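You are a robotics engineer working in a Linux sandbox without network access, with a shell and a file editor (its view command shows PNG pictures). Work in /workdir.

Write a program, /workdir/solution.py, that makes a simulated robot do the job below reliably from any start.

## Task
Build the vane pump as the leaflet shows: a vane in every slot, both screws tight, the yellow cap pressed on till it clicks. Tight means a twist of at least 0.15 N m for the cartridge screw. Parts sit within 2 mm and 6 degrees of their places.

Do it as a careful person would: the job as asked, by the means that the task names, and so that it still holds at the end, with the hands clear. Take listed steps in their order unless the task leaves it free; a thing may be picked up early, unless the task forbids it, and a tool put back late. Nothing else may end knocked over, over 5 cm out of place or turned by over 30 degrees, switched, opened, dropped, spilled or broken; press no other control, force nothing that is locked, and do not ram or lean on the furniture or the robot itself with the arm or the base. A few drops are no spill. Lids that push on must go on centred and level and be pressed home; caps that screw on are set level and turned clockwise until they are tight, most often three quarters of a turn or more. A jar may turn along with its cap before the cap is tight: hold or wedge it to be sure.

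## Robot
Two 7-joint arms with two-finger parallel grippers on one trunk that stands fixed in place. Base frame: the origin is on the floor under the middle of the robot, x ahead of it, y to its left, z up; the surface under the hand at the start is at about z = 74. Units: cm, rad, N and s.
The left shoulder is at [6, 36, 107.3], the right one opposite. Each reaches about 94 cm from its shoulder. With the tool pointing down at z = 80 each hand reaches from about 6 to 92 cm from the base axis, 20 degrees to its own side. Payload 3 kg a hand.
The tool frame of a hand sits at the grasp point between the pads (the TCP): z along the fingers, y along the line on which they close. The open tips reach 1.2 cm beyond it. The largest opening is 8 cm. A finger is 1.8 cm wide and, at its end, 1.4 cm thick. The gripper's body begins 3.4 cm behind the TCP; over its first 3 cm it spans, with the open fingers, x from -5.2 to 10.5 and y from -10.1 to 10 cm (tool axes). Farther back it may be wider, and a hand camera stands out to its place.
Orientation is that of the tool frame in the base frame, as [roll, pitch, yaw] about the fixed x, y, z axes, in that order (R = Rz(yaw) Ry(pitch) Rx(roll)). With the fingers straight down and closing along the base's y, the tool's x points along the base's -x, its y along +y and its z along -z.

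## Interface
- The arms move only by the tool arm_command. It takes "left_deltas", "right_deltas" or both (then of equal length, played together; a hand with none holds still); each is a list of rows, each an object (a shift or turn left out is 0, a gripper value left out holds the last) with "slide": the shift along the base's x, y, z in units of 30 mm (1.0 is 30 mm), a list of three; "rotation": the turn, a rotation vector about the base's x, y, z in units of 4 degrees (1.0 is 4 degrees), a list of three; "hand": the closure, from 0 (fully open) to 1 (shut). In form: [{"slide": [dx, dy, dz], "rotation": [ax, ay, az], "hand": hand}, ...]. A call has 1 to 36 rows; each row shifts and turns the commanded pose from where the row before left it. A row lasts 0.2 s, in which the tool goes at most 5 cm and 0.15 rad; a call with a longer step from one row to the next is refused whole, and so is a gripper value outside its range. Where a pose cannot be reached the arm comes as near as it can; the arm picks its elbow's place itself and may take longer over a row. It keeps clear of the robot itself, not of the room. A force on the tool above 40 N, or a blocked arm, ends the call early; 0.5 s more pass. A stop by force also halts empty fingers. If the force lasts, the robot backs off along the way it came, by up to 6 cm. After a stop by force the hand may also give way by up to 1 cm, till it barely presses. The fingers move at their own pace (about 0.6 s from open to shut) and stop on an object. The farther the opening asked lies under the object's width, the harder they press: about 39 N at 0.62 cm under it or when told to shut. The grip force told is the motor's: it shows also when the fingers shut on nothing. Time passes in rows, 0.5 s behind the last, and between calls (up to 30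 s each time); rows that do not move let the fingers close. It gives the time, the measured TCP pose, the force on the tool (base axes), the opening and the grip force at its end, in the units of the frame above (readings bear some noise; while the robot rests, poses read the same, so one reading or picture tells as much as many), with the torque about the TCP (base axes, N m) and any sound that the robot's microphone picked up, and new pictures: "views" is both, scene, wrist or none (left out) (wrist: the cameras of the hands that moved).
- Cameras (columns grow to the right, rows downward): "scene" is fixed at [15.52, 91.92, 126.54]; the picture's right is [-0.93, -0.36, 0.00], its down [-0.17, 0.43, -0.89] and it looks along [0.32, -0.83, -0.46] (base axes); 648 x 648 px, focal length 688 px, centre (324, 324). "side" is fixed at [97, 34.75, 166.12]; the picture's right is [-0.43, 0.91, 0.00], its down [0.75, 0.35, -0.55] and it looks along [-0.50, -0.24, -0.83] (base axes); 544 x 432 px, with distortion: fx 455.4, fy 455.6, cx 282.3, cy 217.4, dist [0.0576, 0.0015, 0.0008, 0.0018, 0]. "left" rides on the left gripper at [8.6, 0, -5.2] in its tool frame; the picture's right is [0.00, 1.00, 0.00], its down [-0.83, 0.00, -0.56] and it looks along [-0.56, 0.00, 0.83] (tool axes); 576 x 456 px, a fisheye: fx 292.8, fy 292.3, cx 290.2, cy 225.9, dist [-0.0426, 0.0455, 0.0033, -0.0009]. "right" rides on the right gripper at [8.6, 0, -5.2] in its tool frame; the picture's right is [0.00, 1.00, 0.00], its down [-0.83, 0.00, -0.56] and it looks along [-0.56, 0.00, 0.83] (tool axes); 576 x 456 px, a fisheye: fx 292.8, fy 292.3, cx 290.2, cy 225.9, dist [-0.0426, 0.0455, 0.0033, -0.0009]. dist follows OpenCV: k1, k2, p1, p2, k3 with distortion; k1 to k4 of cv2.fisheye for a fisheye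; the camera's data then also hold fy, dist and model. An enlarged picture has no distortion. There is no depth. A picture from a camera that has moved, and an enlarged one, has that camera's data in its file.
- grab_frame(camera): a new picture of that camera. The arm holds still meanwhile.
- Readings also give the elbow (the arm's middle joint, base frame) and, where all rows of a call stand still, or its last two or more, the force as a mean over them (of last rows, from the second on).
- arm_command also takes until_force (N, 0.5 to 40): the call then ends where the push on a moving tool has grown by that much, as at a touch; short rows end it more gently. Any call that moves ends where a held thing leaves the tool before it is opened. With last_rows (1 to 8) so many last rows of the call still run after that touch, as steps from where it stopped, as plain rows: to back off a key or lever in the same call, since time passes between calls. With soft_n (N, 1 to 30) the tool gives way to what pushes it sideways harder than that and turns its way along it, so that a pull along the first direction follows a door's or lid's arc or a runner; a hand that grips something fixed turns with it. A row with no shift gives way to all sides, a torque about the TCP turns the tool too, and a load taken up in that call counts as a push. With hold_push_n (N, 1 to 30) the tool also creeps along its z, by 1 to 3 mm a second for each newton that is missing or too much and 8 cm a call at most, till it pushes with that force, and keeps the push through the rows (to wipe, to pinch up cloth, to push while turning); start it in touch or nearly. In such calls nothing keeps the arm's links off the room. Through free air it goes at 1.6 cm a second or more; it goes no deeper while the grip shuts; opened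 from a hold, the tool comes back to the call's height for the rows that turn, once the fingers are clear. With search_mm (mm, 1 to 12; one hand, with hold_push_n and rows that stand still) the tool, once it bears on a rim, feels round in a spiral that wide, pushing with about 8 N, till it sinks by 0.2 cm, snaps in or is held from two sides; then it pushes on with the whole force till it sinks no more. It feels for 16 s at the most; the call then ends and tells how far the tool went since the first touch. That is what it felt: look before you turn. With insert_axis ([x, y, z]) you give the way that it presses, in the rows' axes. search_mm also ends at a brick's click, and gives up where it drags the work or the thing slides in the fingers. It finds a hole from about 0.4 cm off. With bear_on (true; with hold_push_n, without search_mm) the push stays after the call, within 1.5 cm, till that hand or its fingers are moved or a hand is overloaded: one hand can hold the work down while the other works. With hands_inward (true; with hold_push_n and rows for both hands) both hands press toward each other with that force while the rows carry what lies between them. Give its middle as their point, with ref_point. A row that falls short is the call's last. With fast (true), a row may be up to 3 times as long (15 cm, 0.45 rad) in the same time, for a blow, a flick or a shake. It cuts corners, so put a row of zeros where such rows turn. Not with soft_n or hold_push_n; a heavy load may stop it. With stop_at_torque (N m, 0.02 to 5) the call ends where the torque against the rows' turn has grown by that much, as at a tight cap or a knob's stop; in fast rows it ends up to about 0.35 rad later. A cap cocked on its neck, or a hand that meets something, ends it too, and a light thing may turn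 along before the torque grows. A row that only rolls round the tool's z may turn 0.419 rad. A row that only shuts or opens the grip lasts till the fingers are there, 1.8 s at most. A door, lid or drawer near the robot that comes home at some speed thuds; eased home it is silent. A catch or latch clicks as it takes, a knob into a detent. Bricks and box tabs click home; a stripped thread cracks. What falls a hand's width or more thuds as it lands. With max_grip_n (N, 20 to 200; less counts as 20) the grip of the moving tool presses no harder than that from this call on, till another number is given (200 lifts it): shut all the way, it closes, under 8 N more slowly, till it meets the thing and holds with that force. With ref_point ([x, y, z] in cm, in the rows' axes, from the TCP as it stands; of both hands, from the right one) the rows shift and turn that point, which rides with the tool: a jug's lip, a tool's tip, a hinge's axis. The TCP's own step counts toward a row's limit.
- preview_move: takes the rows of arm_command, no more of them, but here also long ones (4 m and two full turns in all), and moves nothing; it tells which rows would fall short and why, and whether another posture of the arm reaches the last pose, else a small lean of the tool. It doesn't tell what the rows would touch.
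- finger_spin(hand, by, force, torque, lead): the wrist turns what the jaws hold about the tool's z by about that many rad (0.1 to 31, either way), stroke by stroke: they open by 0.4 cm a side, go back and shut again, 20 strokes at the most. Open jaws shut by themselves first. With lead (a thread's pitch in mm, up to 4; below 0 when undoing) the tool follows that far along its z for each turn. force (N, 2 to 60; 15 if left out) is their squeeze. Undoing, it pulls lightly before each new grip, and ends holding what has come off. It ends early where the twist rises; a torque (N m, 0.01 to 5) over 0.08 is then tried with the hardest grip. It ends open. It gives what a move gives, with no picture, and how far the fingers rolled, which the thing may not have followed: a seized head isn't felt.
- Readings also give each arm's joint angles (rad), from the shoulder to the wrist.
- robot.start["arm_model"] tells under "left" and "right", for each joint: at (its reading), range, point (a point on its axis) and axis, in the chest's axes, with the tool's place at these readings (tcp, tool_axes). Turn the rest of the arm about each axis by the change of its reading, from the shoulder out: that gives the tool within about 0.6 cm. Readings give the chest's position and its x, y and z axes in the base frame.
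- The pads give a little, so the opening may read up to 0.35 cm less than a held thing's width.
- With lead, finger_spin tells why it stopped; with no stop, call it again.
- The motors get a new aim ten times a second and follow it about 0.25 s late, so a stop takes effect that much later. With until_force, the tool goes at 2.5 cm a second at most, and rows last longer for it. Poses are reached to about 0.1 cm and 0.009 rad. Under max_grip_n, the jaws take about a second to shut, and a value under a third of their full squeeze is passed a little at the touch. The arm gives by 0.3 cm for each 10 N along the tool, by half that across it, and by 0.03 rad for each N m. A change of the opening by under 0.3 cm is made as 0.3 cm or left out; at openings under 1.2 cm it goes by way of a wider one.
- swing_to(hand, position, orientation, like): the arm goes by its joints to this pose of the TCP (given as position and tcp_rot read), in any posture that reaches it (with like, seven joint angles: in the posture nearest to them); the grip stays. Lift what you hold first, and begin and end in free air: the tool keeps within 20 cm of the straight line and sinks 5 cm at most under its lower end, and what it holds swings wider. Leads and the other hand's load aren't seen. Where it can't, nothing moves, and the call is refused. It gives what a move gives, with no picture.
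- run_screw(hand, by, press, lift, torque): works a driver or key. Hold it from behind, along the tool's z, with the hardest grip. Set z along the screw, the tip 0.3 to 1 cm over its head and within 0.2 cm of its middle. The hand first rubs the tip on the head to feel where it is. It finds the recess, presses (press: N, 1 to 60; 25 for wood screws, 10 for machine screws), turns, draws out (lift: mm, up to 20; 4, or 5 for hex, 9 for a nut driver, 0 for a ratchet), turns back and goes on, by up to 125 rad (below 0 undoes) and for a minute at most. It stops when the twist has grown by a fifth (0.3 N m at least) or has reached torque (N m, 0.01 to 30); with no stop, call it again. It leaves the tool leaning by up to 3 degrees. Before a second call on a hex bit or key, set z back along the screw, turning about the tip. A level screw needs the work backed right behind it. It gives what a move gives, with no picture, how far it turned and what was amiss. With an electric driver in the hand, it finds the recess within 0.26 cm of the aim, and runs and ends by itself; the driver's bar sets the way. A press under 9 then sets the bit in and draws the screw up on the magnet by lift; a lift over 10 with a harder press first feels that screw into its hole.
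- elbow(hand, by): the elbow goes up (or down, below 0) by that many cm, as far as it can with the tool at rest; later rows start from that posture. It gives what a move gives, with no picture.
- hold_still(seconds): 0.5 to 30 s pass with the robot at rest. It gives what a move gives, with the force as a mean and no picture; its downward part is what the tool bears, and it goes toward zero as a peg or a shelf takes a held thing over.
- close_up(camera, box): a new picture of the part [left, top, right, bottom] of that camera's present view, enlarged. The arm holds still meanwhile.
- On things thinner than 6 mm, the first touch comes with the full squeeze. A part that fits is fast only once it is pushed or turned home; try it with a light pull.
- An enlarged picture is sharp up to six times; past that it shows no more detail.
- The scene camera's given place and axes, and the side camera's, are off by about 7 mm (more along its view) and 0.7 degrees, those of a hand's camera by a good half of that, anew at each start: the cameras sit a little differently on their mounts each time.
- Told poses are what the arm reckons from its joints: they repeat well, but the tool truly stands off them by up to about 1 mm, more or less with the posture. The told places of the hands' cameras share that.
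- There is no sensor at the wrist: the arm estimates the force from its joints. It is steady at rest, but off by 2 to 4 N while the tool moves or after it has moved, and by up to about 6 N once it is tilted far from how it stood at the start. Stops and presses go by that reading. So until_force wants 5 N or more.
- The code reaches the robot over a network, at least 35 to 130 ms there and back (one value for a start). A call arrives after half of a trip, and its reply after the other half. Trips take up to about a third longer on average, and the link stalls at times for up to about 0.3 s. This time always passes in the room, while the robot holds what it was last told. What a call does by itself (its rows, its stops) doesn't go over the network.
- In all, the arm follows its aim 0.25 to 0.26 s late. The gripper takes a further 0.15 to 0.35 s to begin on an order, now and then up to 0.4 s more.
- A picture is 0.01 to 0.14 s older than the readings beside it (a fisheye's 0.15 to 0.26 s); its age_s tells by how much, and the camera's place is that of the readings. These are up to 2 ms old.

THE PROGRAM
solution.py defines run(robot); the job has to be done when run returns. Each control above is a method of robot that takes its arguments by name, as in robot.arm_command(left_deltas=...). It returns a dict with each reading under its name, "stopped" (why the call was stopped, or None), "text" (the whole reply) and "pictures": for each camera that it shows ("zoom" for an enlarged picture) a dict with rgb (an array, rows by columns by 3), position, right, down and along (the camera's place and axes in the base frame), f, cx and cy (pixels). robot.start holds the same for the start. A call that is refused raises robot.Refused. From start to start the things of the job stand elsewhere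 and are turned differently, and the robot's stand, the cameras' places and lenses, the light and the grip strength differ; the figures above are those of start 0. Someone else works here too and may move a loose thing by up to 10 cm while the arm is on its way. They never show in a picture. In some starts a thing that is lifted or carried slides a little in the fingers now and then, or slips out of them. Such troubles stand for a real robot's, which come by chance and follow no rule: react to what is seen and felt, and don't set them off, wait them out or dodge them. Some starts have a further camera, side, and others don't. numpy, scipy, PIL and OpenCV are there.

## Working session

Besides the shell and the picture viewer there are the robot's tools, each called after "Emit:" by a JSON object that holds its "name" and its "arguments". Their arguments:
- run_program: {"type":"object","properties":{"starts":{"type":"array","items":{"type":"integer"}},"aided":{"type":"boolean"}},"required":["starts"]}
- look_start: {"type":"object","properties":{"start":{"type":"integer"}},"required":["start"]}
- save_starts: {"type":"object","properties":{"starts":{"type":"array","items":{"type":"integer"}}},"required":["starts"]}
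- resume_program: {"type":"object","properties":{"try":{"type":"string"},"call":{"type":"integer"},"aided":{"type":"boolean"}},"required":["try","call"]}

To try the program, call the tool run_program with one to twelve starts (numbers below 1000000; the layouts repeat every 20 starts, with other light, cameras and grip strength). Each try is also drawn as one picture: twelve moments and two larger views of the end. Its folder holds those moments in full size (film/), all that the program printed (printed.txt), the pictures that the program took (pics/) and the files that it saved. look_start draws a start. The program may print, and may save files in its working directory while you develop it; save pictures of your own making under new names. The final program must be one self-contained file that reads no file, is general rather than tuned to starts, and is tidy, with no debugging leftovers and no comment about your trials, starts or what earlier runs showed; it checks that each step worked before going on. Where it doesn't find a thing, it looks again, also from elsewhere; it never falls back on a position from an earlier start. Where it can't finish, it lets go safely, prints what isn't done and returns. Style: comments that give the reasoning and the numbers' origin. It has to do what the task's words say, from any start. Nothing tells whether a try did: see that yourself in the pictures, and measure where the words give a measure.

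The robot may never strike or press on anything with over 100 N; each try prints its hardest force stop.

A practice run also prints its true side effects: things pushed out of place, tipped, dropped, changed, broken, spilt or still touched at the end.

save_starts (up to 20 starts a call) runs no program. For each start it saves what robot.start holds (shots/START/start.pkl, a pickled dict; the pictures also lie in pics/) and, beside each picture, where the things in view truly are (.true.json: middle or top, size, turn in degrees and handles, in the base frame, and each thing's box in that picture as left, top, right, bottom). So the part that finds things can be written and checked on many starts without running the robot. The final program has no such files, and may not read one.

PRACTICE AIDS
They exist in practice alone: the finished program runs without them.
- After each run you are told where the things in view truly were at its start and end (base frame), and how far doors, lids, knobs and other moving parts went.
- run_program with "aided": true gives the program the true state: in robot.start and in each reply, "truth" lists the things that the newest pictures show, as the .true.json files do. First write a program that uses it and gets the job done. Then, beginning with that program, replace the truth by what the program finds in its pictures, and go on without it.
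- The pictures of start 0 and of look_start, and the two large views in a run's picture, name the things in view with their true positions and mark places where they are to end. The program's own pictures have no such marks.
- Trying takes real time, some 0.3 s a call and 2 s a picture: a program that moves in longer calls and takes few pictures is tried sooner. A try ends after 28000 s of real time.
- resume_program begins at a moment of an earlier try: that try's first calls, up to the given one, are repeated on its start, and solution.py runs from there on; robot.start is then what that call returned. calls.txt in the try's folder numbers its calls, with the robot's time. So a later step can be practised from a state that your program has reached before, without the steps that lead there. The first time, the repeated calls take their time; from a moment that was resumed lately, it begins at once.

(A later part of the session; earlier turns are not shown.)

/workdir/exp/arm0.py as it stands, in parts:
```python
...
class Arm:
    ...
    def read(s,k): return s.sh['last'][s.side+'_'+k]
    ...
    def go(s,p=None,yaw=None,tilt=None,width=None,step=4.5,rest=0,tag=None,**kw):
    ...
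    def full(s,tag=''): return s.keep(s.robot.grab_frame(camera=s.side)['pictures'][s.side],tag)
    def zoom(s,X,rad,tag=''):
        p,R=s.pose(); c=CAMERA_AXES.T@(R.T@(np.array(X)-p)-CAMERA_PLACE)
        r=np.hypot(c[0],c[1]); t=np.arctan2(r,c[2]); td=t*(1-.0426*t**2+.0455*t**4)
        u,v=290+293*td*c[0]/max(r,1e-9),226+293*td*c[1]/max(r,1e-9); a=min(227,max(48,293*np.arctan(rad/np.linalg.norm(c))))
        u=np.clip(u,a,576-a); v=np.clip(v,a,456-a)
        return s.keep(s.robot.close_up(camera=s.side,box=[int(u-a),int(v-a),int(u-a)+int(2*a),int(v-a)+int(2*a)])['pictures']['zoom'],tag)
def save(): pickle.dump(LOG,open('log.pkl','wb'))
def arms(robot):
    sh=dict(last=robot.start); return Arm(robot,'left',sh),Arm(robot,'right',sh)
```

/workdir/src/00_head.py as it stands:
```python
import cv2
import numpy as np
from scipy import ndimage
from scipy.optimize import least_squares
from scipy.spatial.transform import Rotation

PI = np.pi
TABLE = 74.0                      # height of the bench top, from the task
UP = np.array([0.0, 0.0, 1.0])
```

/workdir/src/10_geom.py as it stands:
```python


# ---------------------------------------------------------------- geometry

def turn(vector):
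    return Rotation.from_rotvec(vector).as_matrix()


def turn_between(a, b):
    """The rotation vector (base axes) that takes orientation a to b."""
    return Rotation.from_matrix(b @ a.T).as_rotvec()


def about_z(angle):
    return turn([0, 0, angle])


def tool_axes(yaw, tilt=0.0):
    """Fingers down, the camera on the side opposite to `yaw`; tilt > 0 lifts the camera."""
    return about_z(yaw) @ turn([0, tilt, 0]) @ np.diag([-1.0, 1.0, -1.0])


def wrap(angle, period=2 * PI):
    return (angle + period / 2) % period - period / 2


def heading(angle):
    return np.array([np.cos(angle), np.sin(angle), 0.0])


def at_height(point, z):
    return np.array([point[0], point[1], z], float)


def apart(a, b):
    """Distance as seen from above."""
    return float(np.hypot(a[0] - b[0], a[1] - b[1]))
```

View /workdir/m1.png

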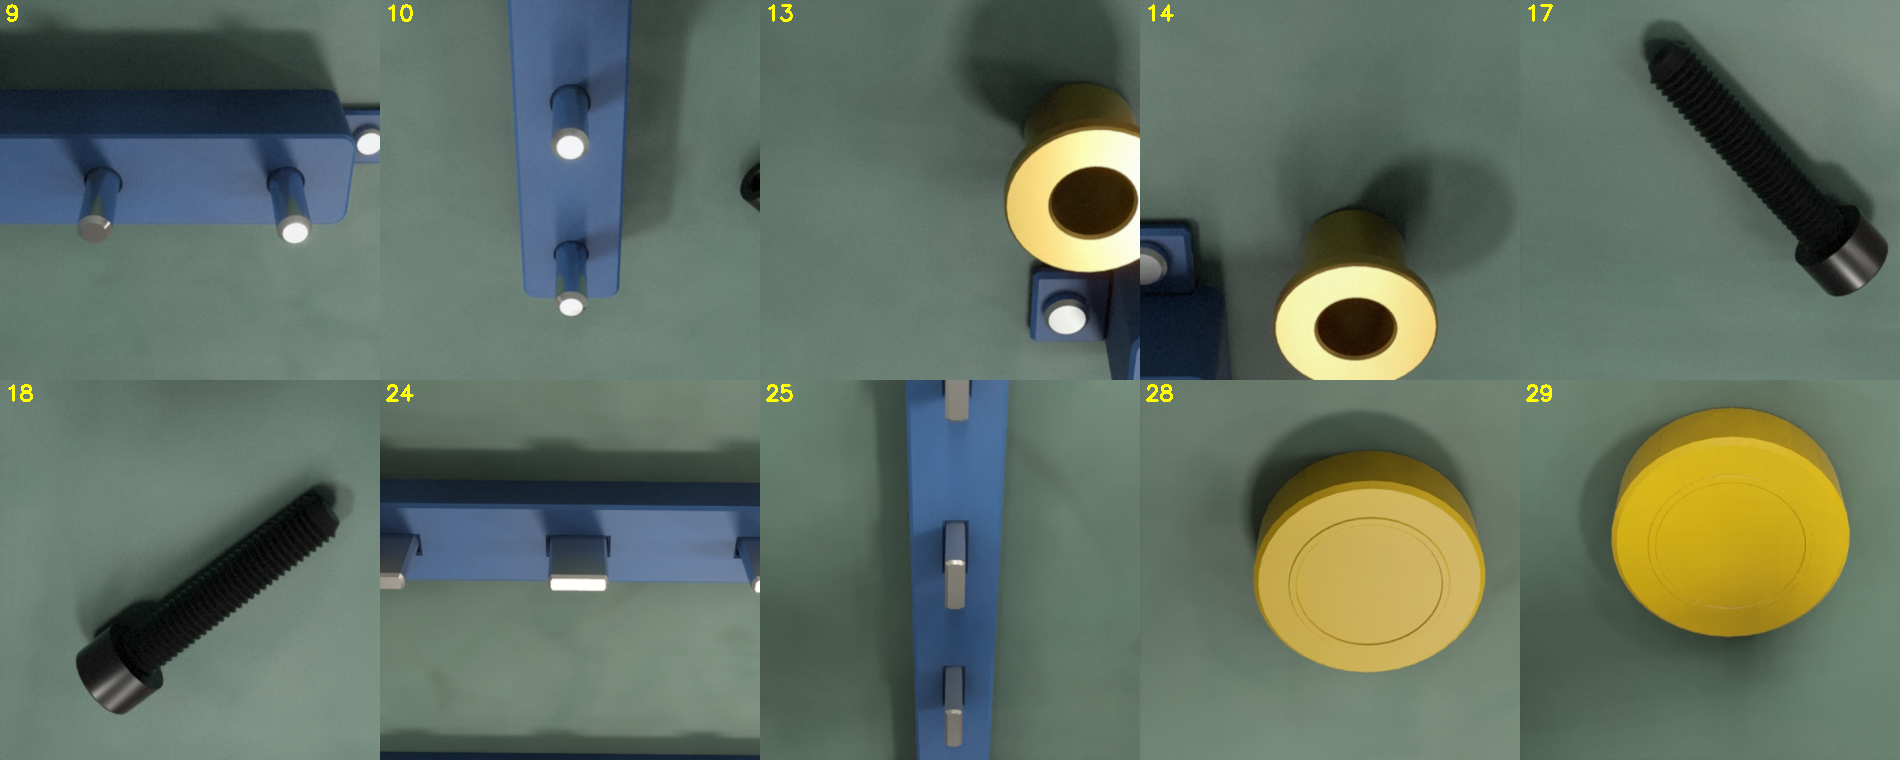

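```bash
cd /workdir
cat >> src/10_geom.py <<'E'


def polar(radius, degrees, z=0.0):
    return radius * heading(np.radians(degrees)) + z * UP


class Pose:
    """A place `p` and axes `R`; `a * b` is b given in a's frame."""

    def __init__(self, p=(0, 0, 0), R=np.eye(3)):
        self.p, self.R = np.array(p, float), R

    def __mul__(self, other):
        return Pose(self.out(other.p), self.R @ other.R)

    def inverse(self):
        return Pose(-self.p @ self.R, self.R.T)

    def out(self, points):
        return np.asarray(points) @ self.R.T + self.p

    def into(self, points):
        return (np.asarray(points) - self.p) @ self.R

    @property
    def yaw(self):
        return float(np.arctan2(self.R[1, 0], self.R[0, 0]))

    @property
    def lean(self):
        return float(np.arccos(np.clip(self.R[2, 2], -1, 1)))


def standing(point, yaw=0.0):
    return Pose(point, about_z(yaw))
E
cat > src/20_shapes.py <<'E'


# ---------------------------------------------------------------- the parts' shapes
# Sizes are in cm, measured on enlarged pictures of the parts. A part's frame has its origin in
# the middle of its foot, z up and x along the long axis of the pump's flange. An edge is a row
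# of points, each with its direction. Rims are given where the top face meets the chamfer.

def arc(radius, z, count, centre=(0, 0), start=0.0, end=2 * PI):
    a = start + (np.arange(count) + 0.5) / count * (end - start)
    return np.stack([centre[0] + radius * np.cos(a), centre[1] + radius * np.sin(a), z + 0 * a,
                     -np.sin(a), np.cos(a), 0 * a], axis=1)


def line(a, b, count):
    a, b = np.array(a, float), np.array(b, float)
    t = (np.arange(count)[:, None] + 0.8) / (count + 0.6)
    return np.hstack([a + t * (b - a), np.tile((b - a) / np.linalg.norm(b - a), (count, 1))])


def placed(edges, pose):
    return np.hstack([pose.out(edges[:, :3]), edges[:, 3:] @ pose.R.T])


def box_edges(hx, hy, z0, z1):
    corners = [(hx, hy), (-hx, hy), (-hx, -hy), (hx, -hy)]
    edges = [line((*c, z0), (*c, z1), 5) for c in corners]
    for a, b in zip(corners, corners[1:] + corners[:1]):
        edges += [line((*a, z), (*b, z), 7) for z in (z0, z1)]
    return edges


class Shape:
    """What a camera sees of a part: fixed edges, and the outlines of its round pieces.

    rounds are cylinders (radius, z0, z1) about z; block is a box (hx, hy, z0, z1). Both hide
    what lies behind them. period is the turn about z after which the part looks the same.
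    """

    def __init__(self, edges=(), rounds=(), block=None, outlined=False, period=0.0):
        self.edges, self.rounds, self.block = list(edges), rounds, block
        self.outlined, self.period = outlined, period

    def contains(self, points):
        r, z = np.hypot(points[..., 0], points[..., 1]), points[..., 2]
        inside = np.zeros(z.shape, bool)
        for radius, z0, z1 in self.rounds:
            inside |= (r < radius - 0.02) & (z > z0 + 0.02) & (z < z1 - 0.02)
        if self.block:
            hx, hy, z0, z1 = self.block
            inside |= ((abs(points[..., 0]) < hx - 0.01) & (abs(points[..., 1]) < hy - 0.01)
                       & (z > z0) & (z < z1 - 0.01))
        return inside

    def seen(self, view, pose):
        """The edges that this view shows of the part at `pose`, in the part's frame."""
        eye = pose.into(view.camera().p)
        edges = list(self.edges)
        for radius, z0, z1 in self.rounds if self.outlined else ():
            side, away = np.arctan2(eye[1], eye[0]), np.hypot(eye[0], eye[1])
            if away > 1.5 * radius:
                for a in side + np.arccos(radius / away) * np.array([-1, 1]):
                    foot = radius * heading(a)
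                    edges.append(line(foot + z0 * UP, foot + z1 * UP, int(2 + 5 * (z1 - z0))))
        edges = np.vstack(edges)
        rays = eye - edges[:, :3]
        rays /= np.linalg.norm(rays, axis=1, keepdims=True)
        track = edges[:, None, :3] + rays[:, None] * np.geomspace(0.1, 9, 40)[:, None]
        hidden = self.contains(track) | view.in_fingers(pose.out(track))
        return edges[~hidden.any(axis=1) & view.shows(pose.out(edges[:, :3]))]


BOLT_CIRCLE = 3.6
PIN_ANGLES, SCREW_ANGLES = (66, 246), (114, 294)      # the leaflet's pins go in the wider holes
FACE = 3.6                                            # the body's top face over its foot
THICK = 2.2                                           # height of ring, rotor, vanes and plate
DISC = 0.78                                           # the plate's disc, round its hub
PIN_LONG, BUSH_TALL, CAP_TALL = 3.8, 2.0, 1.2
SHANK, HEAD = 4.0, 0.8                                # M8 x 40 socket screws


def bolt_holes(z, pin_radius, screw_radius):
    return [arc(radius, z, 12, polar(BOLT_CIRCLE, a))
            for radius, angles in ((pin_radius, PIN_ANGLES), (screw_radius, SCREW_ANGLES))
            for a in angles]


def ports(z, inner, outer, half, angles):
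    edges = []
    for a in angles:
        edges += [arc(r, z, 5, (0, 0), *np.radians([a - half, a + half])) for r in (inner, outer)]
        edges += [line(polar(inner, b, z), polar(outer, b, z), 2) for b in (a - half, a + half)]
    return edges


def rotor_slots(z):
    one = np.vstack([line((1.345, y, z), (2.6, y, z), 4) for y in (-0.304, 0.304)]
                    + [line((1.345, -0.3, z), (1.345, 0.3, z), 2), arc(2.625, z, 4, (0, 0), 0.15, 0.48)])
    return [placed(one, standing((0, 0, 0), k * PI / 5)) for k in range(10)]


def rotor_bore(z):
    return ([arc(0.92, z, 10, (0, 0), a - 0.8, a + 0.8) for a in (0, PI)]
            + [line((-0.55, y, z), (0.55, y, z), 10) for y in (-0.72, 0.72)])


def ring_top(z):
    oval = arc(1, z, 48) * [3.245, 2.868, 1, 3.245, 2.868, 1]
    return [arc(4.355, z, 48), oval] + bolt_holes(z, 0.503, 0.503)


BODY = Shape([arc(4.45, FACE, 48), arc(0.444, 7.8, 12)] + bolt_holes(FACE, 0.48, 0.42)
             + ports(FACE, 2.115, 2.6, 16.8, (45, 135, 225, 315)),
             rounds=[(0.85, FACE, 5.7), (0.5, 5.7, 7.8)], period=PI)
RING = Shape(ring_top(THICK), period=PI)
ROTOR = Shape(rotor_slots(THICK) + rotor_bore(THICK), period=PI)
PLATE = Shape([arc(4.39, DISC, 48), arc(1.72, THICK, 24), arc(1.013, THICK, 20)]
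              + bolt_holes(DISC, 0.479, 0.479), rounds=[(1.75, DISC, THICK)], period=PI)
BUSH = Shape([arc(1.27, BUSH_TALL, 32), arc(0.635, BUSH_TALL, 20)],
             rounds=[(0.9, 0, BUSH_TALL - 0.25), (1.3, BUSH_TALL - 0.25, BUSH_TALL)])
CAP = Shape([arc(2.1, CAP_TALL, 48)], rounds=[(2.1, 0, CAP_TALL)])
E
cat > src/30_view.py <<'E'


# ---------------------------------------------------------------- seeing

# Where a hand's camera nominally sits, in tool axes (from the task). Its true mount is off by a
# few mm and is measured at each start: six numbers, a shift and a turn.
CAMERA = Pose([8.6, 0, -5.2], turn([0, -np.arcsin(0.5624), 0]) @ about_z(PI / 2))
TIP = 1.2                         # the fingers reach this far beyond the TCP


def pixels(lens, rays):
    """Where rays (camera axes) fall in a picture, be it a fisheye's or an enlarged one."""
    if lens.get("model") == "fisheye":
        r = np.hypot(rays[..., 0], rays[..., 1]) + 1e-9
        t = np.minimum(np.arctan2(r, rays[..., 2]), 1.3)
        scale = t * np.polyval([*lens["dist"][::-1], 1], t * t) / r
    else:
        scale = 1 / np.maximum(rays[..., 2], 1e-3)
    focal = [lens["f"], lens.get("fy", lens["f"])]
    return rays[..., :2] * scale[..., None] * focal + [lens["cx"] - 0.5, lens["cy"] - 0.5]


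class View:
    """A picture of a hand's camera, with the tool's pose at that moment."""

    def __init__(self, picture, tool, mount, opening):
        self.lens, self.tool, self.mount, self.opening = picture, tool, mount, opening
        self.rgb = picture["rgb"]
        # The square root evens out the grain between dark and bright parts.
        self.tone = cv2.GaussianBlur(np.sqrt(self.rgb.astype(np.float32) + 4), (0, 0), 1.0)

    def camera(self):
        return self.tool * Pose(CAMERA.p + self.mount[:3], turn(self.mount[3:]) @ CAMERA.R)

    def project(self, points):
        return pixels(self.lens, self.camera().into(points))

    def shows(self, points):
        uv = self.project(points)
        return ((uv > 4) & (uv < np.array(self.rgb.shape[1::-1]) - 5)).all(axis=-1)

    def sample(self, image, points):
        uv = self.project(points).astype(np.float32)
        return cv2.remap(image, uv[..., 0], uv[..., 1], cv2.INTER_LINEAR, borderMode=cv2.BORDER_REPLICATE)

    def in_fingers(self, points):
        x, y, z = np.moveaxis(self.tool.into(points), -1, 0)
        out = abs(y) - self.opening / 2
        flare = np.maximum(-z - 0.5, 0)
        return (abs(x) < 1.05) & (z < TIP + 0.1) & (out > 0.02) & (out < 1.5 + flare)

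    def pixels_per_cm(self, point):
        return self.lens["f"] / np.linalg.norm(point - self.camera().p)


def flat_grid(centre, half, step):
    """Points of a level square; the first index runs along x, the second along y."""
    a = np.arange(-round(half / step), round(half / step) + 1) * step
    x, y = np.meshgrid(a, a, indexing="ij")
    return np.asarray(centre) + np.stack([x, y, 0 * x], axis=-1)


def edge_field(view, grid):
    """Edges on a level plane as (cos, sin) of their doubled direction: bright on dark counts as
    dark on bright, since the metal's shade changes with the view. Strong edges saturate at 1."""
    image = view.sample(view.tone, grid)
    gx, gy = cv2.Scharr(image, -1, 0, 1) / 32, cv2.Scharr(image, -1, 1, 0) / 32
    field = np.dstack([(gy * gy - gx * gx).sum(axis=2), (-2 * gx * gy).sum(axis=2)])
    field *= (view.shows(grid) / ((gx * gx + gy * gy).sum(axis=2) + 0.04))[..., None]
    return cv2.GaussianBlur(field.astype(np.float32), (0, 0), 1.0)


def search(view, shape, guess, span, turns=(0.0,), count=3):
    """The best few poses within `span` cm of the guess, over the given turns about the vertical."""
    eye = view.camera().p
    edges = shape.seen(view, guess)
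    if len(edges) < 8:
        return []
    plane = np.median(guess.out(edges[:, :3])[:, 2])
    centre = eye + (guess.p - eye) * (plane - eye[2]) / (guess.p[2] - eye[2])

    def flatten(points):
        return (eye + (points - eye) * ((plane - eye[2]) / (points[:, 2:] - eye[2])) - centre)[:, :2]

    reach = 1.15 * np.linalg.norm(flatten(guess.out(edges[:, :3])), axis=1).max() + 0.3
    step = np.clip(reach / 70, 0.035, 0.08)
    half = int(reach / step)
    grid = flat_grid(centre, (half + int(span / step)) * step, step)
    field, found = edge_field(view, grid), []
    for angle in turns:
        pose = Pose(guess.p, about_z(angle) @ guess.R)
        world = placed(shape.seen(view, pose) if angle else edges, pose)
        at = flatten(world[:, :3])
        along = flatten(world[:, :3] + 0.01 * world[:, 3:]) - at
        doubled = 2 * np.arctan2(along[:, 1], along[:, 0])
        template = np.zeros((2 * half + 1, 2 * half + 1, 2), np.float32)
        cell = np.clip(np.rint(at / step).astype(int) + half, 0, 2 * half)
        np.add.at(template, tuple(cell.T), np.stack([np.cos(doubled), np.sin(doubled)], axis=1))
        score = cv2.matchTemplate(field, template, cv2.TM_CCORR) / max(len(world), len(edges))
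        best = np.unravel_index(score.argmax(), score.shape)
        shift = (np.array(best) - len(score) // 2) * step
        found.append((score.max(), angle, Pose(pose.p + [*shift, 0], pose.R)))
    kept = []
    for score, angle, pose in sorted(found, key=lambda item: -item[0]):
        if len(kept) < count and all(abs(angle - other) > 0.2 for other, _ in kept):
            kept.append((angle, pose))
    return [pose for _, pose in kept]


def nearest_edges(view, edges, window):
    """For each model point, the picture's edge across it within `window` pixels:
    its pixel, the direction across, and a weight that is 0 where there is none."""
    uv = view.project(edges[:, :3])
    along = view.project(edges[:, :3] + 0.01 * edges[:, 3:]) - uv
    along /= np.linalg.norm(along, axis=1, keepdims=True) + 1e-12
    across = along[:, ::-1] * [1, -1]
    steps = np.arange(-window - 1, window + 1.1, 0.5)
    profile = 0
    for aside in (-2, 0, 2):
        at = (uv[:, None] + steps[:, None] * across[:, None] + aside * along[:, None]).astype(np.float32)
        profile += cv2.remap(view.tone, at[..., 0], at[..., 1], cv2.INTER_LINEAR,
                             borderMode=cv2.BORDER_REPLICATE) / 3
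    slope, steps = np.linalg.norm(profile[:, 2:] - profile[:, :-2], axis=2), steps[1:-1]
    peak = (slope[:, 1:-1] >= slope[:, :-2]) & (slope[:, 1:-1] > slope[:, 2:])
    merit = peak * np.minimum(slope[:, 1:-1], 0.6) * np.exp(-0.5 * (steps[1:-1] / (0.6 * window)) ** 2)
    rows, best = np.arange(len(uv)), merit.argmax(axis=1) + 1
    before, top, after = (slope[rows, best + k] for k in (-1, 0, 1))
    offset = steps[best] + 0.25 * (before - after) / np.minimum(before - 2 * top + after, -1e-9)
    weight = (merit.max(axis=1) > 0) * (top > 0.15) * np.minimum(top / 0.6, 1)
    return uv + np.where(weight > 0, offset, 0)[:, None] * across, across, weight


def agreement(view, shape, pose):
    """The share of the shape's edges that the picture shows within 0.35 mm of their places."""
    edges = shape.seen(view, pose)
    if len(edges) < 8:
        return 0.0
    edges, scale = placed(edges, pose), view.pixels_per_cm(pose.p)
    at, across, weight = nearest_edges(view, edges, max(3, 0.1 * scale))
    miss = abs(((view.project(edges[:, :3]) - at) * across).sum(axis=1))
    return float(np.mean(np.minimum(2 * weight, 1) * (miss < max(1.0, 0.035 * scale))))


def refine(view, shape, pose, spread, axes=np.eye(3), windows=(0.2, 0.12, 0.07, 0.05)):
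    """Pull the shape onto the picture's edges. `spread` is how far it may be off: three shifts
    and three turns along `axes`, 0 for what is known."""
    spread, scale = np.array(spread, float), view.pixels_per_cm(pose.p)
    free, x = spread > 0, np.zeros(np.count_nonzero(spread))

    def moved(x):
        change = np.zeros(6)
        change[free] = x * spread[free]
        return Pose(pose.p + axes @ change[:3], turn(axes @ change[3:]) @ pose.R)

    for window in windows:
        edges = shape.seen(view, moved(x))
        if len(edges) < 8:
            break
        window = max(2.0, window * scale)
        at, across, weight = nearest_edges(view, placed(edges, moved(x)), window)

        def misses(x):
            miss = ((view.project(moved(x).out(edges[:, :3])) - at) * across).sum(axis=1)
            return np.concatenate([miss * weight, x])

        x = least_squares(misses, x, loss="cauchy", f_scale=max(window / 4, 0.6), max_nfev=6).x
    return moved(x)


def locate(view, shape, guess, span, swing=None):
    """The pose and agreement of a part that stands at a known height within `span` of the guess,
    turned by up to `swing` from it (any way if left out)."""
    swing = shape.period / 2 if swing is None else swing
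    turns = np.arange(-int(swing / 0.05), int(swing / 0.05) + 1) * 0.05
    spread = [0.5, 0.5, 0, 0, 0, 0.2 if shape.period else 0]
    poses = [refine(view, shape, pose, spread) for pose in search(view, shape, guess, span, turns)]
    return max([(pose, agreement(view, shape, pose)) for pose in poses] + [(guess, 0.0)], key=lambda item: item[1])
E
cat > exp/vw.py <<'E'
import sys,pickle,glob,time,os
for f in sorted(glob.glob('/workdir/src/[0-9]*.py')): exec(compile(open(f).read(),f,'exec'))
np.set_printoptions(precision=3,suppress=True,linewidth=170)
MR=np.array([-.407,.08,.285,.0048,.0011,.0037])
def V(e,m=None):
    v=View(e['pic'],Pose(*e['pose']),e.get('mount',np.zeros(6)) if m is None else m,e.get('open',8)); v.tag=e['tag']; v.h=e['h']; v.e=e; return v
def load(run): return pickle.load(open(f'/workdir/runs/{run}/log.pkl','rb'))
def show(ims,cols,f='/workdir/m1.png',size=None):
    if size: ims=[cv2.resize(i,(size,size*i.shape[0]//i.shape[1]),interpolation=cv2.INTER_AREA) for i in ims]
    h=max(i.shape[0] for i in ims);w=max(i.shape[1] for i in ims)
    M=np.zeros((h*((len(ims)+cols-1)//cols),w*cols,3),np.uint8)
    for k,i in enumerate(ims): M[k//cols*h:k//cols*h+i.shape[0],k%cols*w:k%cols*w+i.shape[1]]=i if i.ndim==3 else i[...,None]
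    cv2.imwrite(f,M[...,::-1])
def draw(v,shape=None,pose=None,txt='',gam=.75,im=None,col=(0,255,0)):
    if im is None: im=(255*(v.rgb/255.)**gam).astype(np.uint8)
    if shape is not None:
        for u in v.project(pose.out(shape.seen(v,pose)[:,:3])): cv2.circle(im,(int(u[0]*16),int(u[1]*16)),20,col,-1,cv2.LINE_AA,4)
    cv2.putText(im,txt,(5,24),0,.8,(255,255,0),2)
    return im
E
cat > exp/t1.py <<'E'
exec(open('/workdir/exp/vw.py').read())
print(CAMERA.R.T)
L=load('003_start0'); ims=[]
G=dict(body=(BODY,47.1,15.4),plate=(PLATE,59.9,2.6),ring=(RING,64.2,-28),rotor=(ROTOR,35.2,7.3))
for e in L[:16]:
    v=V(e,MR); sh,x,y=G[e['tag']]; t=time.time()
    p,q=locate(v,sh,standing([x+1,y-.7,74],0),2.5); print(e['tag'],p.p,round(np.degrees(p.yaw),2),round(q,2),round(time.time()-t,2)); ims.append(draw(v,sh,p))
E
python3 exp/t1.py
```

```text
[[ 0.     1.     0.   ]
 [-0.827  0.    -0.562]
 [-0.562  0.     0.827]]
body [47.116 15.424 74.   ] -84.53 0.96 0.39
body [47.132 15.41  74.   ] -84.54 0.97 0.35
body [47.104 15.428 74.   ] -84.56 0.95 0.35
body [47.105 15.435 74.   ] -84.38 0.8 0.36
body [47.113 15.319 74.   ] -84.4 0.83 0.26
body [47.079 15.409 74.   ] -84.67 0.65 0.25
body [47.119 15.442 74.   ] -84.47 0.9 0.56
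plate [59.866  2.581 74.   ] -74.42 0.98 0.23
plate [59.86   2.718 74.   ] -74.44 0.97 0.22
plate [59.856  2.644 74.   ] -74.46 0.99 0.22
ring [ 64.226 -27.856  74.   ] 7.84 0.84 0.22
ring [ 64.22  -27.927  74.   ] 7.91 0.92 0.25
ring [ 64.21  -27.918  74.   ] 7.73 1.0 0.24
rotor [35.156  7.325 74.   ] 26.12 0.95 0.25
rotor [35.164  7.307 74.   ] 26.04 0.98 0.22
rotor [35.144  7.294 74.   ] 25.97 1.0 0.28
```

```bash
cd /workdir
cat > exp/o2.py <<'E'
exec(open('/workdir/exp/vw.py').read())
import json
x,y=np.meshgrid(np.arange(100,12,-.25),np.arange(68,-68,-.25),indexing='ij'); X=np.stack([x,y,0*x+75],-1)
def feat(v):
    l=np.log(cv2.GaussianBlur(v.rgb.astype(np.float32),(0,0),.8)+8)
    return np.dstack([l[...,1]-l[...,0],l[...,2]-l[...,1],l[...,1]])
A={}
for s in range(10):
    T={}
    for f in glob.glob(f'shots/{s}/pics/*.true.json'):
        for t in json.load(open(f))['things']: T[t['name']]=t
    for i,e in enumerate(load(f'010_start{s}')):
        v=V(e); F=feat(v); S=v.sample(F,X); q=v.tool.into(X); ok=v.shows(X)&((q[...,0]-8.6)/(q[...,2]+5.2)>-1)&(np.hypot(x-v.camera().p[0],y-v.camera().p[1])<35)
        m=ok&(S[...,0]>.15); ref=np.median(S[m],0)
        if i<2: print(s,i,ref,np.percentile(S[m]-ref,[2,98],axis=0).T.ravel())
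        for n,r0,r1,z in(('cam ring',3.4,4.1,76.2),('slotted rotor',1.2,2.3,76.2),('pressure plate',2,3,74.8),('vane pump body',1,4,77.6)):
            c=T[n]['centre']; P=np.array([polar(r,a,z)+[c[0],c[1],0] for r in(r0,r1) for a in range(0,360,10)])[None]
            q=v.tool.into(P)
            if (v.shows(P)&((q[...,0]-8.6)/(q[...,2]+5.2)>-1)).all() and apart(c,v.camera().p)<30: A.setdefault(n,[]).append(np.median(v.sample(F,P)[0],0)-ref)
        c=T['vane pump body']; P=standing(c['centre'][:2]+[75],np.radians(c['yaw'])).out([[[a*5.4,b,0] for a in(1,-1) for b in(1.4,-1.4)]]); q=v.tool.into(P)
        if (v.shows(P)&((q[...,0]-8.6)/(q[...,2]+5.2)>-1)).all() and apart(c['centre'],v.camera().p)<20: A.setdefault('red',[]).append(np.median(v.sample(F,P)[0],0)-ref)
for n,a in A.items(): print(n,len(a),np.percentile(a,[0,10,50,90,100],axis=0).T.round(2).tolist())
E
python3 exp/o2.py
```

```text
0 0 [ 0.21  -0.149  4.727] [-0.052  0.14  -0.02   0.502 -0.607  0.156]
0 1 [ 0.236 -0.114  4.634] [-0.066  0.127 -0.036  0.499 -0.614  0.185]
1 0 [ 0.21  -0.079  4.693] [-0.052  0.139 -0.016  0.506 -0.623  0.202]
1 1 [ 0.248 -0.077  4.505] [-0.063  0.105 -0.025  0.497 -0.655  0.201]
2 0 [ 0.26  -0.059  4.632] [-0.062  0.187 -0.024  0.529 -0.598  0.16 ]
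2 1 [ 0.239 -0.061  4.674] [-0.059  0.183 -0.025  0.537 -0.687  0.18 ]
3 0 [ 0.29  -0.056  4.85 ] [-0.065  0.163 -0.015  0.512 -0.638  0.157]
3 1 [ 0.269 -0.084  4.676] [-0.065  0.174 -0.023  0.531 -0.648  0.182]
4 0 [ 0.21  -0.129  4.787] [-0.05   0.137 -0.023  0.491 -0.626  0.22 ]
4 1 [ 0.256 -0.081  4.675] [-0.075  0.124 -0.027  0.491 -0.589  0.204]
5 0 [ 0.213 -0.091  5.13 ] [-0.044  0.027 -0.017  0.013 -0.342  0.077]
5 1 [ 0.2   -0.108  4.926] [-0.038  0.077 -0.023  0.124 -0.886  0.139]
6 0 [0.288 0.003 4.737] [-0.058  0.169 -0.011  0.522 -0.669  0.153]
6 1 [ 0.252 -0.045  4.567] [-0.063  0.157 -0.021  0.515 -0.593  0.186]
7 0 [ 0.304 -0.008  4.677] [-0.082  0.132 -0.013  0.493 -0.628  0.202]
7 1 [ 0.287 -0.039  4.675] [-0.081  0.116 -0.023  0.497 -0.595  0.261]
8 0 [ 0.21  -0.068  4.774] [-0.046  0.228 -0.015  0.535 -0.703  0.148]
8 1 [ 0.273 -0.027  4.731] [-0.052  0.223 -0.022  0.544 -0.753  0.199]
9 0 [ 0.231 -0.072  4.967] [-0.049  0.166 -0.017  0.465 -0.567  0.17 ]
9 1 [ 0.252 -0.061  4.863] [-0.05   0.223 -0.025  0.529 -1.037  0.193]
slotted rotor 25 [[-0.23, -0.22, -0.21, -0.19, -0.17], [0.09, 0.09, 0.1, 0.1, 0.13], [-1.24, -1.08, -0.75, -0.11, 0.1]]
cam ring 22 [[-0.25, -0.25, -0.23, -0.21, -0.2], [0.07, 0.07, 0.08, 0.09, 0.11], [-0.51, -0.39, -0.24, 0.37, 0.6]]
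pressure plate 17 [[-0.7, -0.69, -0.65, -0.55, -0.54], [-0.43, -0.43, -0.4, -0.33, -0.31], [-0.74, -0.68, -0.28, 0.53, 0.63]]
vane pump body 28 [[-0.29, -0.28, -0.26, -0.25, -0.24], [0.06, 0.06, 0.06, 0.08, 0.08], [-0.21, -0.06, 0.23, 0.63, 0.76]]
red 17 [[-1.11, -1.06, -0.9, -0.73, -0.7], [-0.06, -0.05, -0.01, 0.01, 0.02], [-0.9, -0.87, -0.59, -0.37, -0.24]]
```

```bash
cd /workdir
cat > exp/s2.py <<'E'
def run(robot):
    L,R=arms(robot)
    R.go([45,-5,102]); L.go([45,30,100],-PI/2,-.9,tag='l')
    for yaw,w in((0,8),(PI/2,8),(PI/2,2),(PI/2,0),(-PI/2+.3,0)):
        R.go(yaw=yaw,width=w,rest=6,tag='r')
        e=L.zoom([45,-5,108],15,'hand'); e['other']=R.pose(); e['w']=R.read('opening')
        if w!=8 or yaw==0: e=L.zoom([45,-5,104],6,'fing'); e['other']=R.pose(); e['w']=R.read('opening')
    R.go([35,-45,105],0)
    L.go([45,30,100],0,0)
    B=np.array([47.12,15.39,77.6])
    for yaw,h,d in((0,8,(0,0)),(-1.6,8,(0,0)),(-3.1,8,(0,0)),(1.2,8,(0,0)),(0,17,(7,5)),(0,14,(3,-7)),(0,5,(0,0))):
        L.go(B+[*d,h],yaw,rest=1); L.zoom(B,6.5,'body')
    L.go(B+[0,0,12])
    for yaw in(0,-1.6,-3.1):
        L.go([58.5,43.5,83],yaw,rest=1); L.zoom([58.5,43.5,75],3.5,'cap')
    for yaw in(-PI/2,0,PI/2):
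        L.go([47,36,83],yaw,rest=1); L.zoom([47,36,76],2,'vane')
    L.go([55,36,93],0,rest=1); L.zoom([47,36,76],13,'rack')
    L.go([50,5,100],0,0); L.go([60,0,90],0,-.45,tag='leaf'); L.full('leaf')
    for X,r in(([72.5,0.5,79.5],4),([72.5,0.5,79.5],2)): L.zoom(X,r,'leaf')
    L.go([50,5,100],0,0); L.go([62,26,98],0,-.5,tag='leaf'); L.full('leaf'); L.zoom([80,29,87],5,'leaf')
    save()
E
cat src/00_head.py src/10_geom.py exp/arm0.py exp/s2.py > solution.py
```

```text
(no output)
```

Emit:
{"name": "run_program", "arguments": {"starts": [0]}}

```text
start 0: the program ran to its end; ended at 84 s after 56 calls; force stops 0; side effects: none; picture: runs/011_start0/film.png
truly, at the start (base frame, cm): vane pump body middle [47.1, 15.4, 77.9], turned 96.0 degrees; locating pin middle [37.0, -8.4, 76.5], turned -90.0 degrees; locating pin middle [37.0, -12.8, 76.5], turned -90.0 degrees; cam ring middle [64.2, -28.0, 75.1], turned -172.0 degrees; slotted rotor middle [35.2, 7.3, 75.1], turned -154.0 degrees; vane middle [38.0, 27.6, 75.6], turned -90.0 degrees; vane middle [38.0, 31.8, 75.6], turned -90.0 degrees; vane middle [38.0, 36.0, 75.6], turned -90.0 degrees; vane middle [38.0, 40.2, 75.6], turned -90.0 degrees; vane middle [38.0, 44.4, 75.6], turned -90.0 degrees; vane middle [47.0, 27.6, 75.6], turned -90.0 degrees; vane middle [47.0, 31.8, 75.6], turned -90.0 degrees; vane middle [47.0, 36.0, 75.6], turned -90.0 degrees; vane middle [47.0, 40.2, 75.6], turned -90.0 degrees; vane middle [47.0, 44.4, 75.6], turned -90.0 degrees; pressure plate middle [59.9, 2.6, 75.1], turned -74.0 degrees
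truly, at the end (base frame, cm): vane pump body middle [47.1, 15.4, 77.9], turned 96.0 degrees; locating pin middle [37.0, -8.4, 76.5], turned -90.0 degrees; locating pin middle [37.0, -12.8, 76.5], turned -90.0 degrees; cam ring middle [64.2, -28.0, 75.1], turned -172.0 degrees; slotted rotor middle [35.2, 7.3, 75.1], turned -154.0 degrees; vane middle [38.0, 27.6, 75.6], turned -90.0 degrees; vane middle [38.0, 31.8, 75.6], turned -90.0 degrees; vane middle [38.0, 36.0, 75.6], turned -90.0 degrees; vane middle [38.0, 40.2, 75.6], turned -90.0 degrees; vane middle [38.0, 44.4, 75.6], turned -90.0 degrees; vane middle [47.0, 27.6, 75.6], turned -90.0 degrees; vane middle [47.0, 31.8, 75.6], turned -90.0 degrees; vane middle [47.0, 36.0, 75.6], turned -90.0 degrees; vane middle [47.0, 40.2, 75.6], turned -90.0 degrees; vane middle [47.0, 44.4, 75.6], turned -90.0 degrees; pressure plate middle [59.9, 2.6, 75.1], turned -74.0 degrees
```

```bash
cd /workdir; cut -c1-200 runs/011_start0/out.txt | head -20; python3 - <<'E'
exec(open('/workdir/exp/vw.py').read())
L=load('011_start0'); print([(i,e['tag']) for i,e in enumerate(L)])
ims=[]
for i,e in enumerate(L):
    if e['tag'] in('hand','fing') and i in(0,1,2,4,6,7):
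        v=V(e); p=e['other'][0]; half=16 if e['tag']=='hand' else 6; zc=8 if half==16 else 3
        a=np.linspace(-half,half,600); u,w=np.meshgrid(a,-a); X=p+np.stack([u,0*u,w+zc],-1)
        im=(255*(v.sample(v.rgb,X)/255.)**.7).astype(np.uint8); st=2 if half==16 else 1
        for k in range(-half,half+1,st):
            c=int((k+half)/2/half*599); cv2.line(im,(c,0),(c,599),(255,255,0) if k==0 else (0,160,0),1); cv2.putText(im,str(k),(c,595),0,.4,(255,0,0)); cv2.line(im,(0,599-c),(599,599-c),(255,255,0) if k+zc==0 else (0,160,0),1); cv2.putText(im,str(k+zc),(0,599-c),0,.4,(255,0,0))
        ims.append(im); print(i,e['w'])
show(ims,3)
show([draw(V(e)) for e in L if e['tag']=='leaf'],3,'m2.png')
E
```

```text
l l t=5.3 p=[45.12 30.04 99.92] e=[ 0.12  0.04 -0.08] r=[-0.001  0.001  0.001] F=[2.7, 0.7, 0.3] T=[0.1, 0.22, -0.18] o=8.0 g=0.1 stop=None
r r t=7.3 p=[ 45.01  -4.97 101.98] e=[ 0.01  0.03 -0.02] r=[0.001 0.    0.002] F=[-0.3, -2.3, 3.4] T=[0.24, -0.17, -0.08] o=8.0 g=0.1 stop=None
r r t=11.8 p=[ 45.01  -4.97 102.  ] e=[0.01 0.03 0.  ] r=[-0.002  0.004 -0.   ] F=[0.0, -3.2, 1.1] T=[0.28, -0.08, -0.14] o=8.0 g=0.0 stop=None
r r t=15.0 p=[ 45.01  -4.97 102.  ] e=[0.01 0.03 0.  ] r=[-0.002  0.004 -0.   ] F=[0.0, -3.2, 1.2] T=[0.29, -0.08, -0.14] o=1.98 g=0.0 stop=None
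r r t=17.7 p=[ 45.01  -4.97 102.  ] e=[0.01 0.03 0.  ] r=[-0.002  0.004 -0.   ] F=[-0.1, -3.3, 1.2] T=[0.3, -0.09, -0.15] o=0.0 g=30.3 stop=None
r r t=24.1 p=[ 44.99  -4.99 101.97] e=[-0.01  0.01 -0.03] r=[-0.002 -0.002  0.002] F=[0.6, -2.0, 0.3] T=[0.11, -0.1, -0.07] o=0.0 g=29.8 stop=None
leaf l t=80.2 p=[ 5.999e+01 -2.000e-02  8.998e+01] e=[-0.01 -0.02 -0.02] r=[0.005 0.007 0.001] F=[1.3, 0.6, 1.3] T=[-0.1, 0.37, -0.23] o=8.0 g=0.1 stop=None
leaf l t=83.9 p=[61.96 25.92 97.97] e=[-0.04 -0.08 -0.03] r=[-0.001 -0.001 -0.001] F=[3.0, -1.6, 0.6] T=[0.36, 0.47, -0.18] o=8.0 g=0.1 stop=None
[(0, 'hand'), (1, 'fing'), (2, 'hand'), (3, 'hand'), (4, 'fing'), (5, 'hand'), (6, 'fing'), (7, 'hand'), (8, 'fing'), (9, 'body'), (10, 'body'), (11, 'body'), (12, 'body'), (13, 'body'), (14, 'body'), (15, 'body'), (16, 'cap'), (17, 'cap'), (18, 'cap'), (19, 'vane'), (20, 'vane'), (21, 'vane'), (22, 'rack'), (23, 'leaf'), (24, 'leaf'), (25, 'leaf'), (26, 'leaf'), (27, 'leaf')]
0 8.0
1 8.0
2 8.0
4 1.98
6 0.0
7 0.0
```

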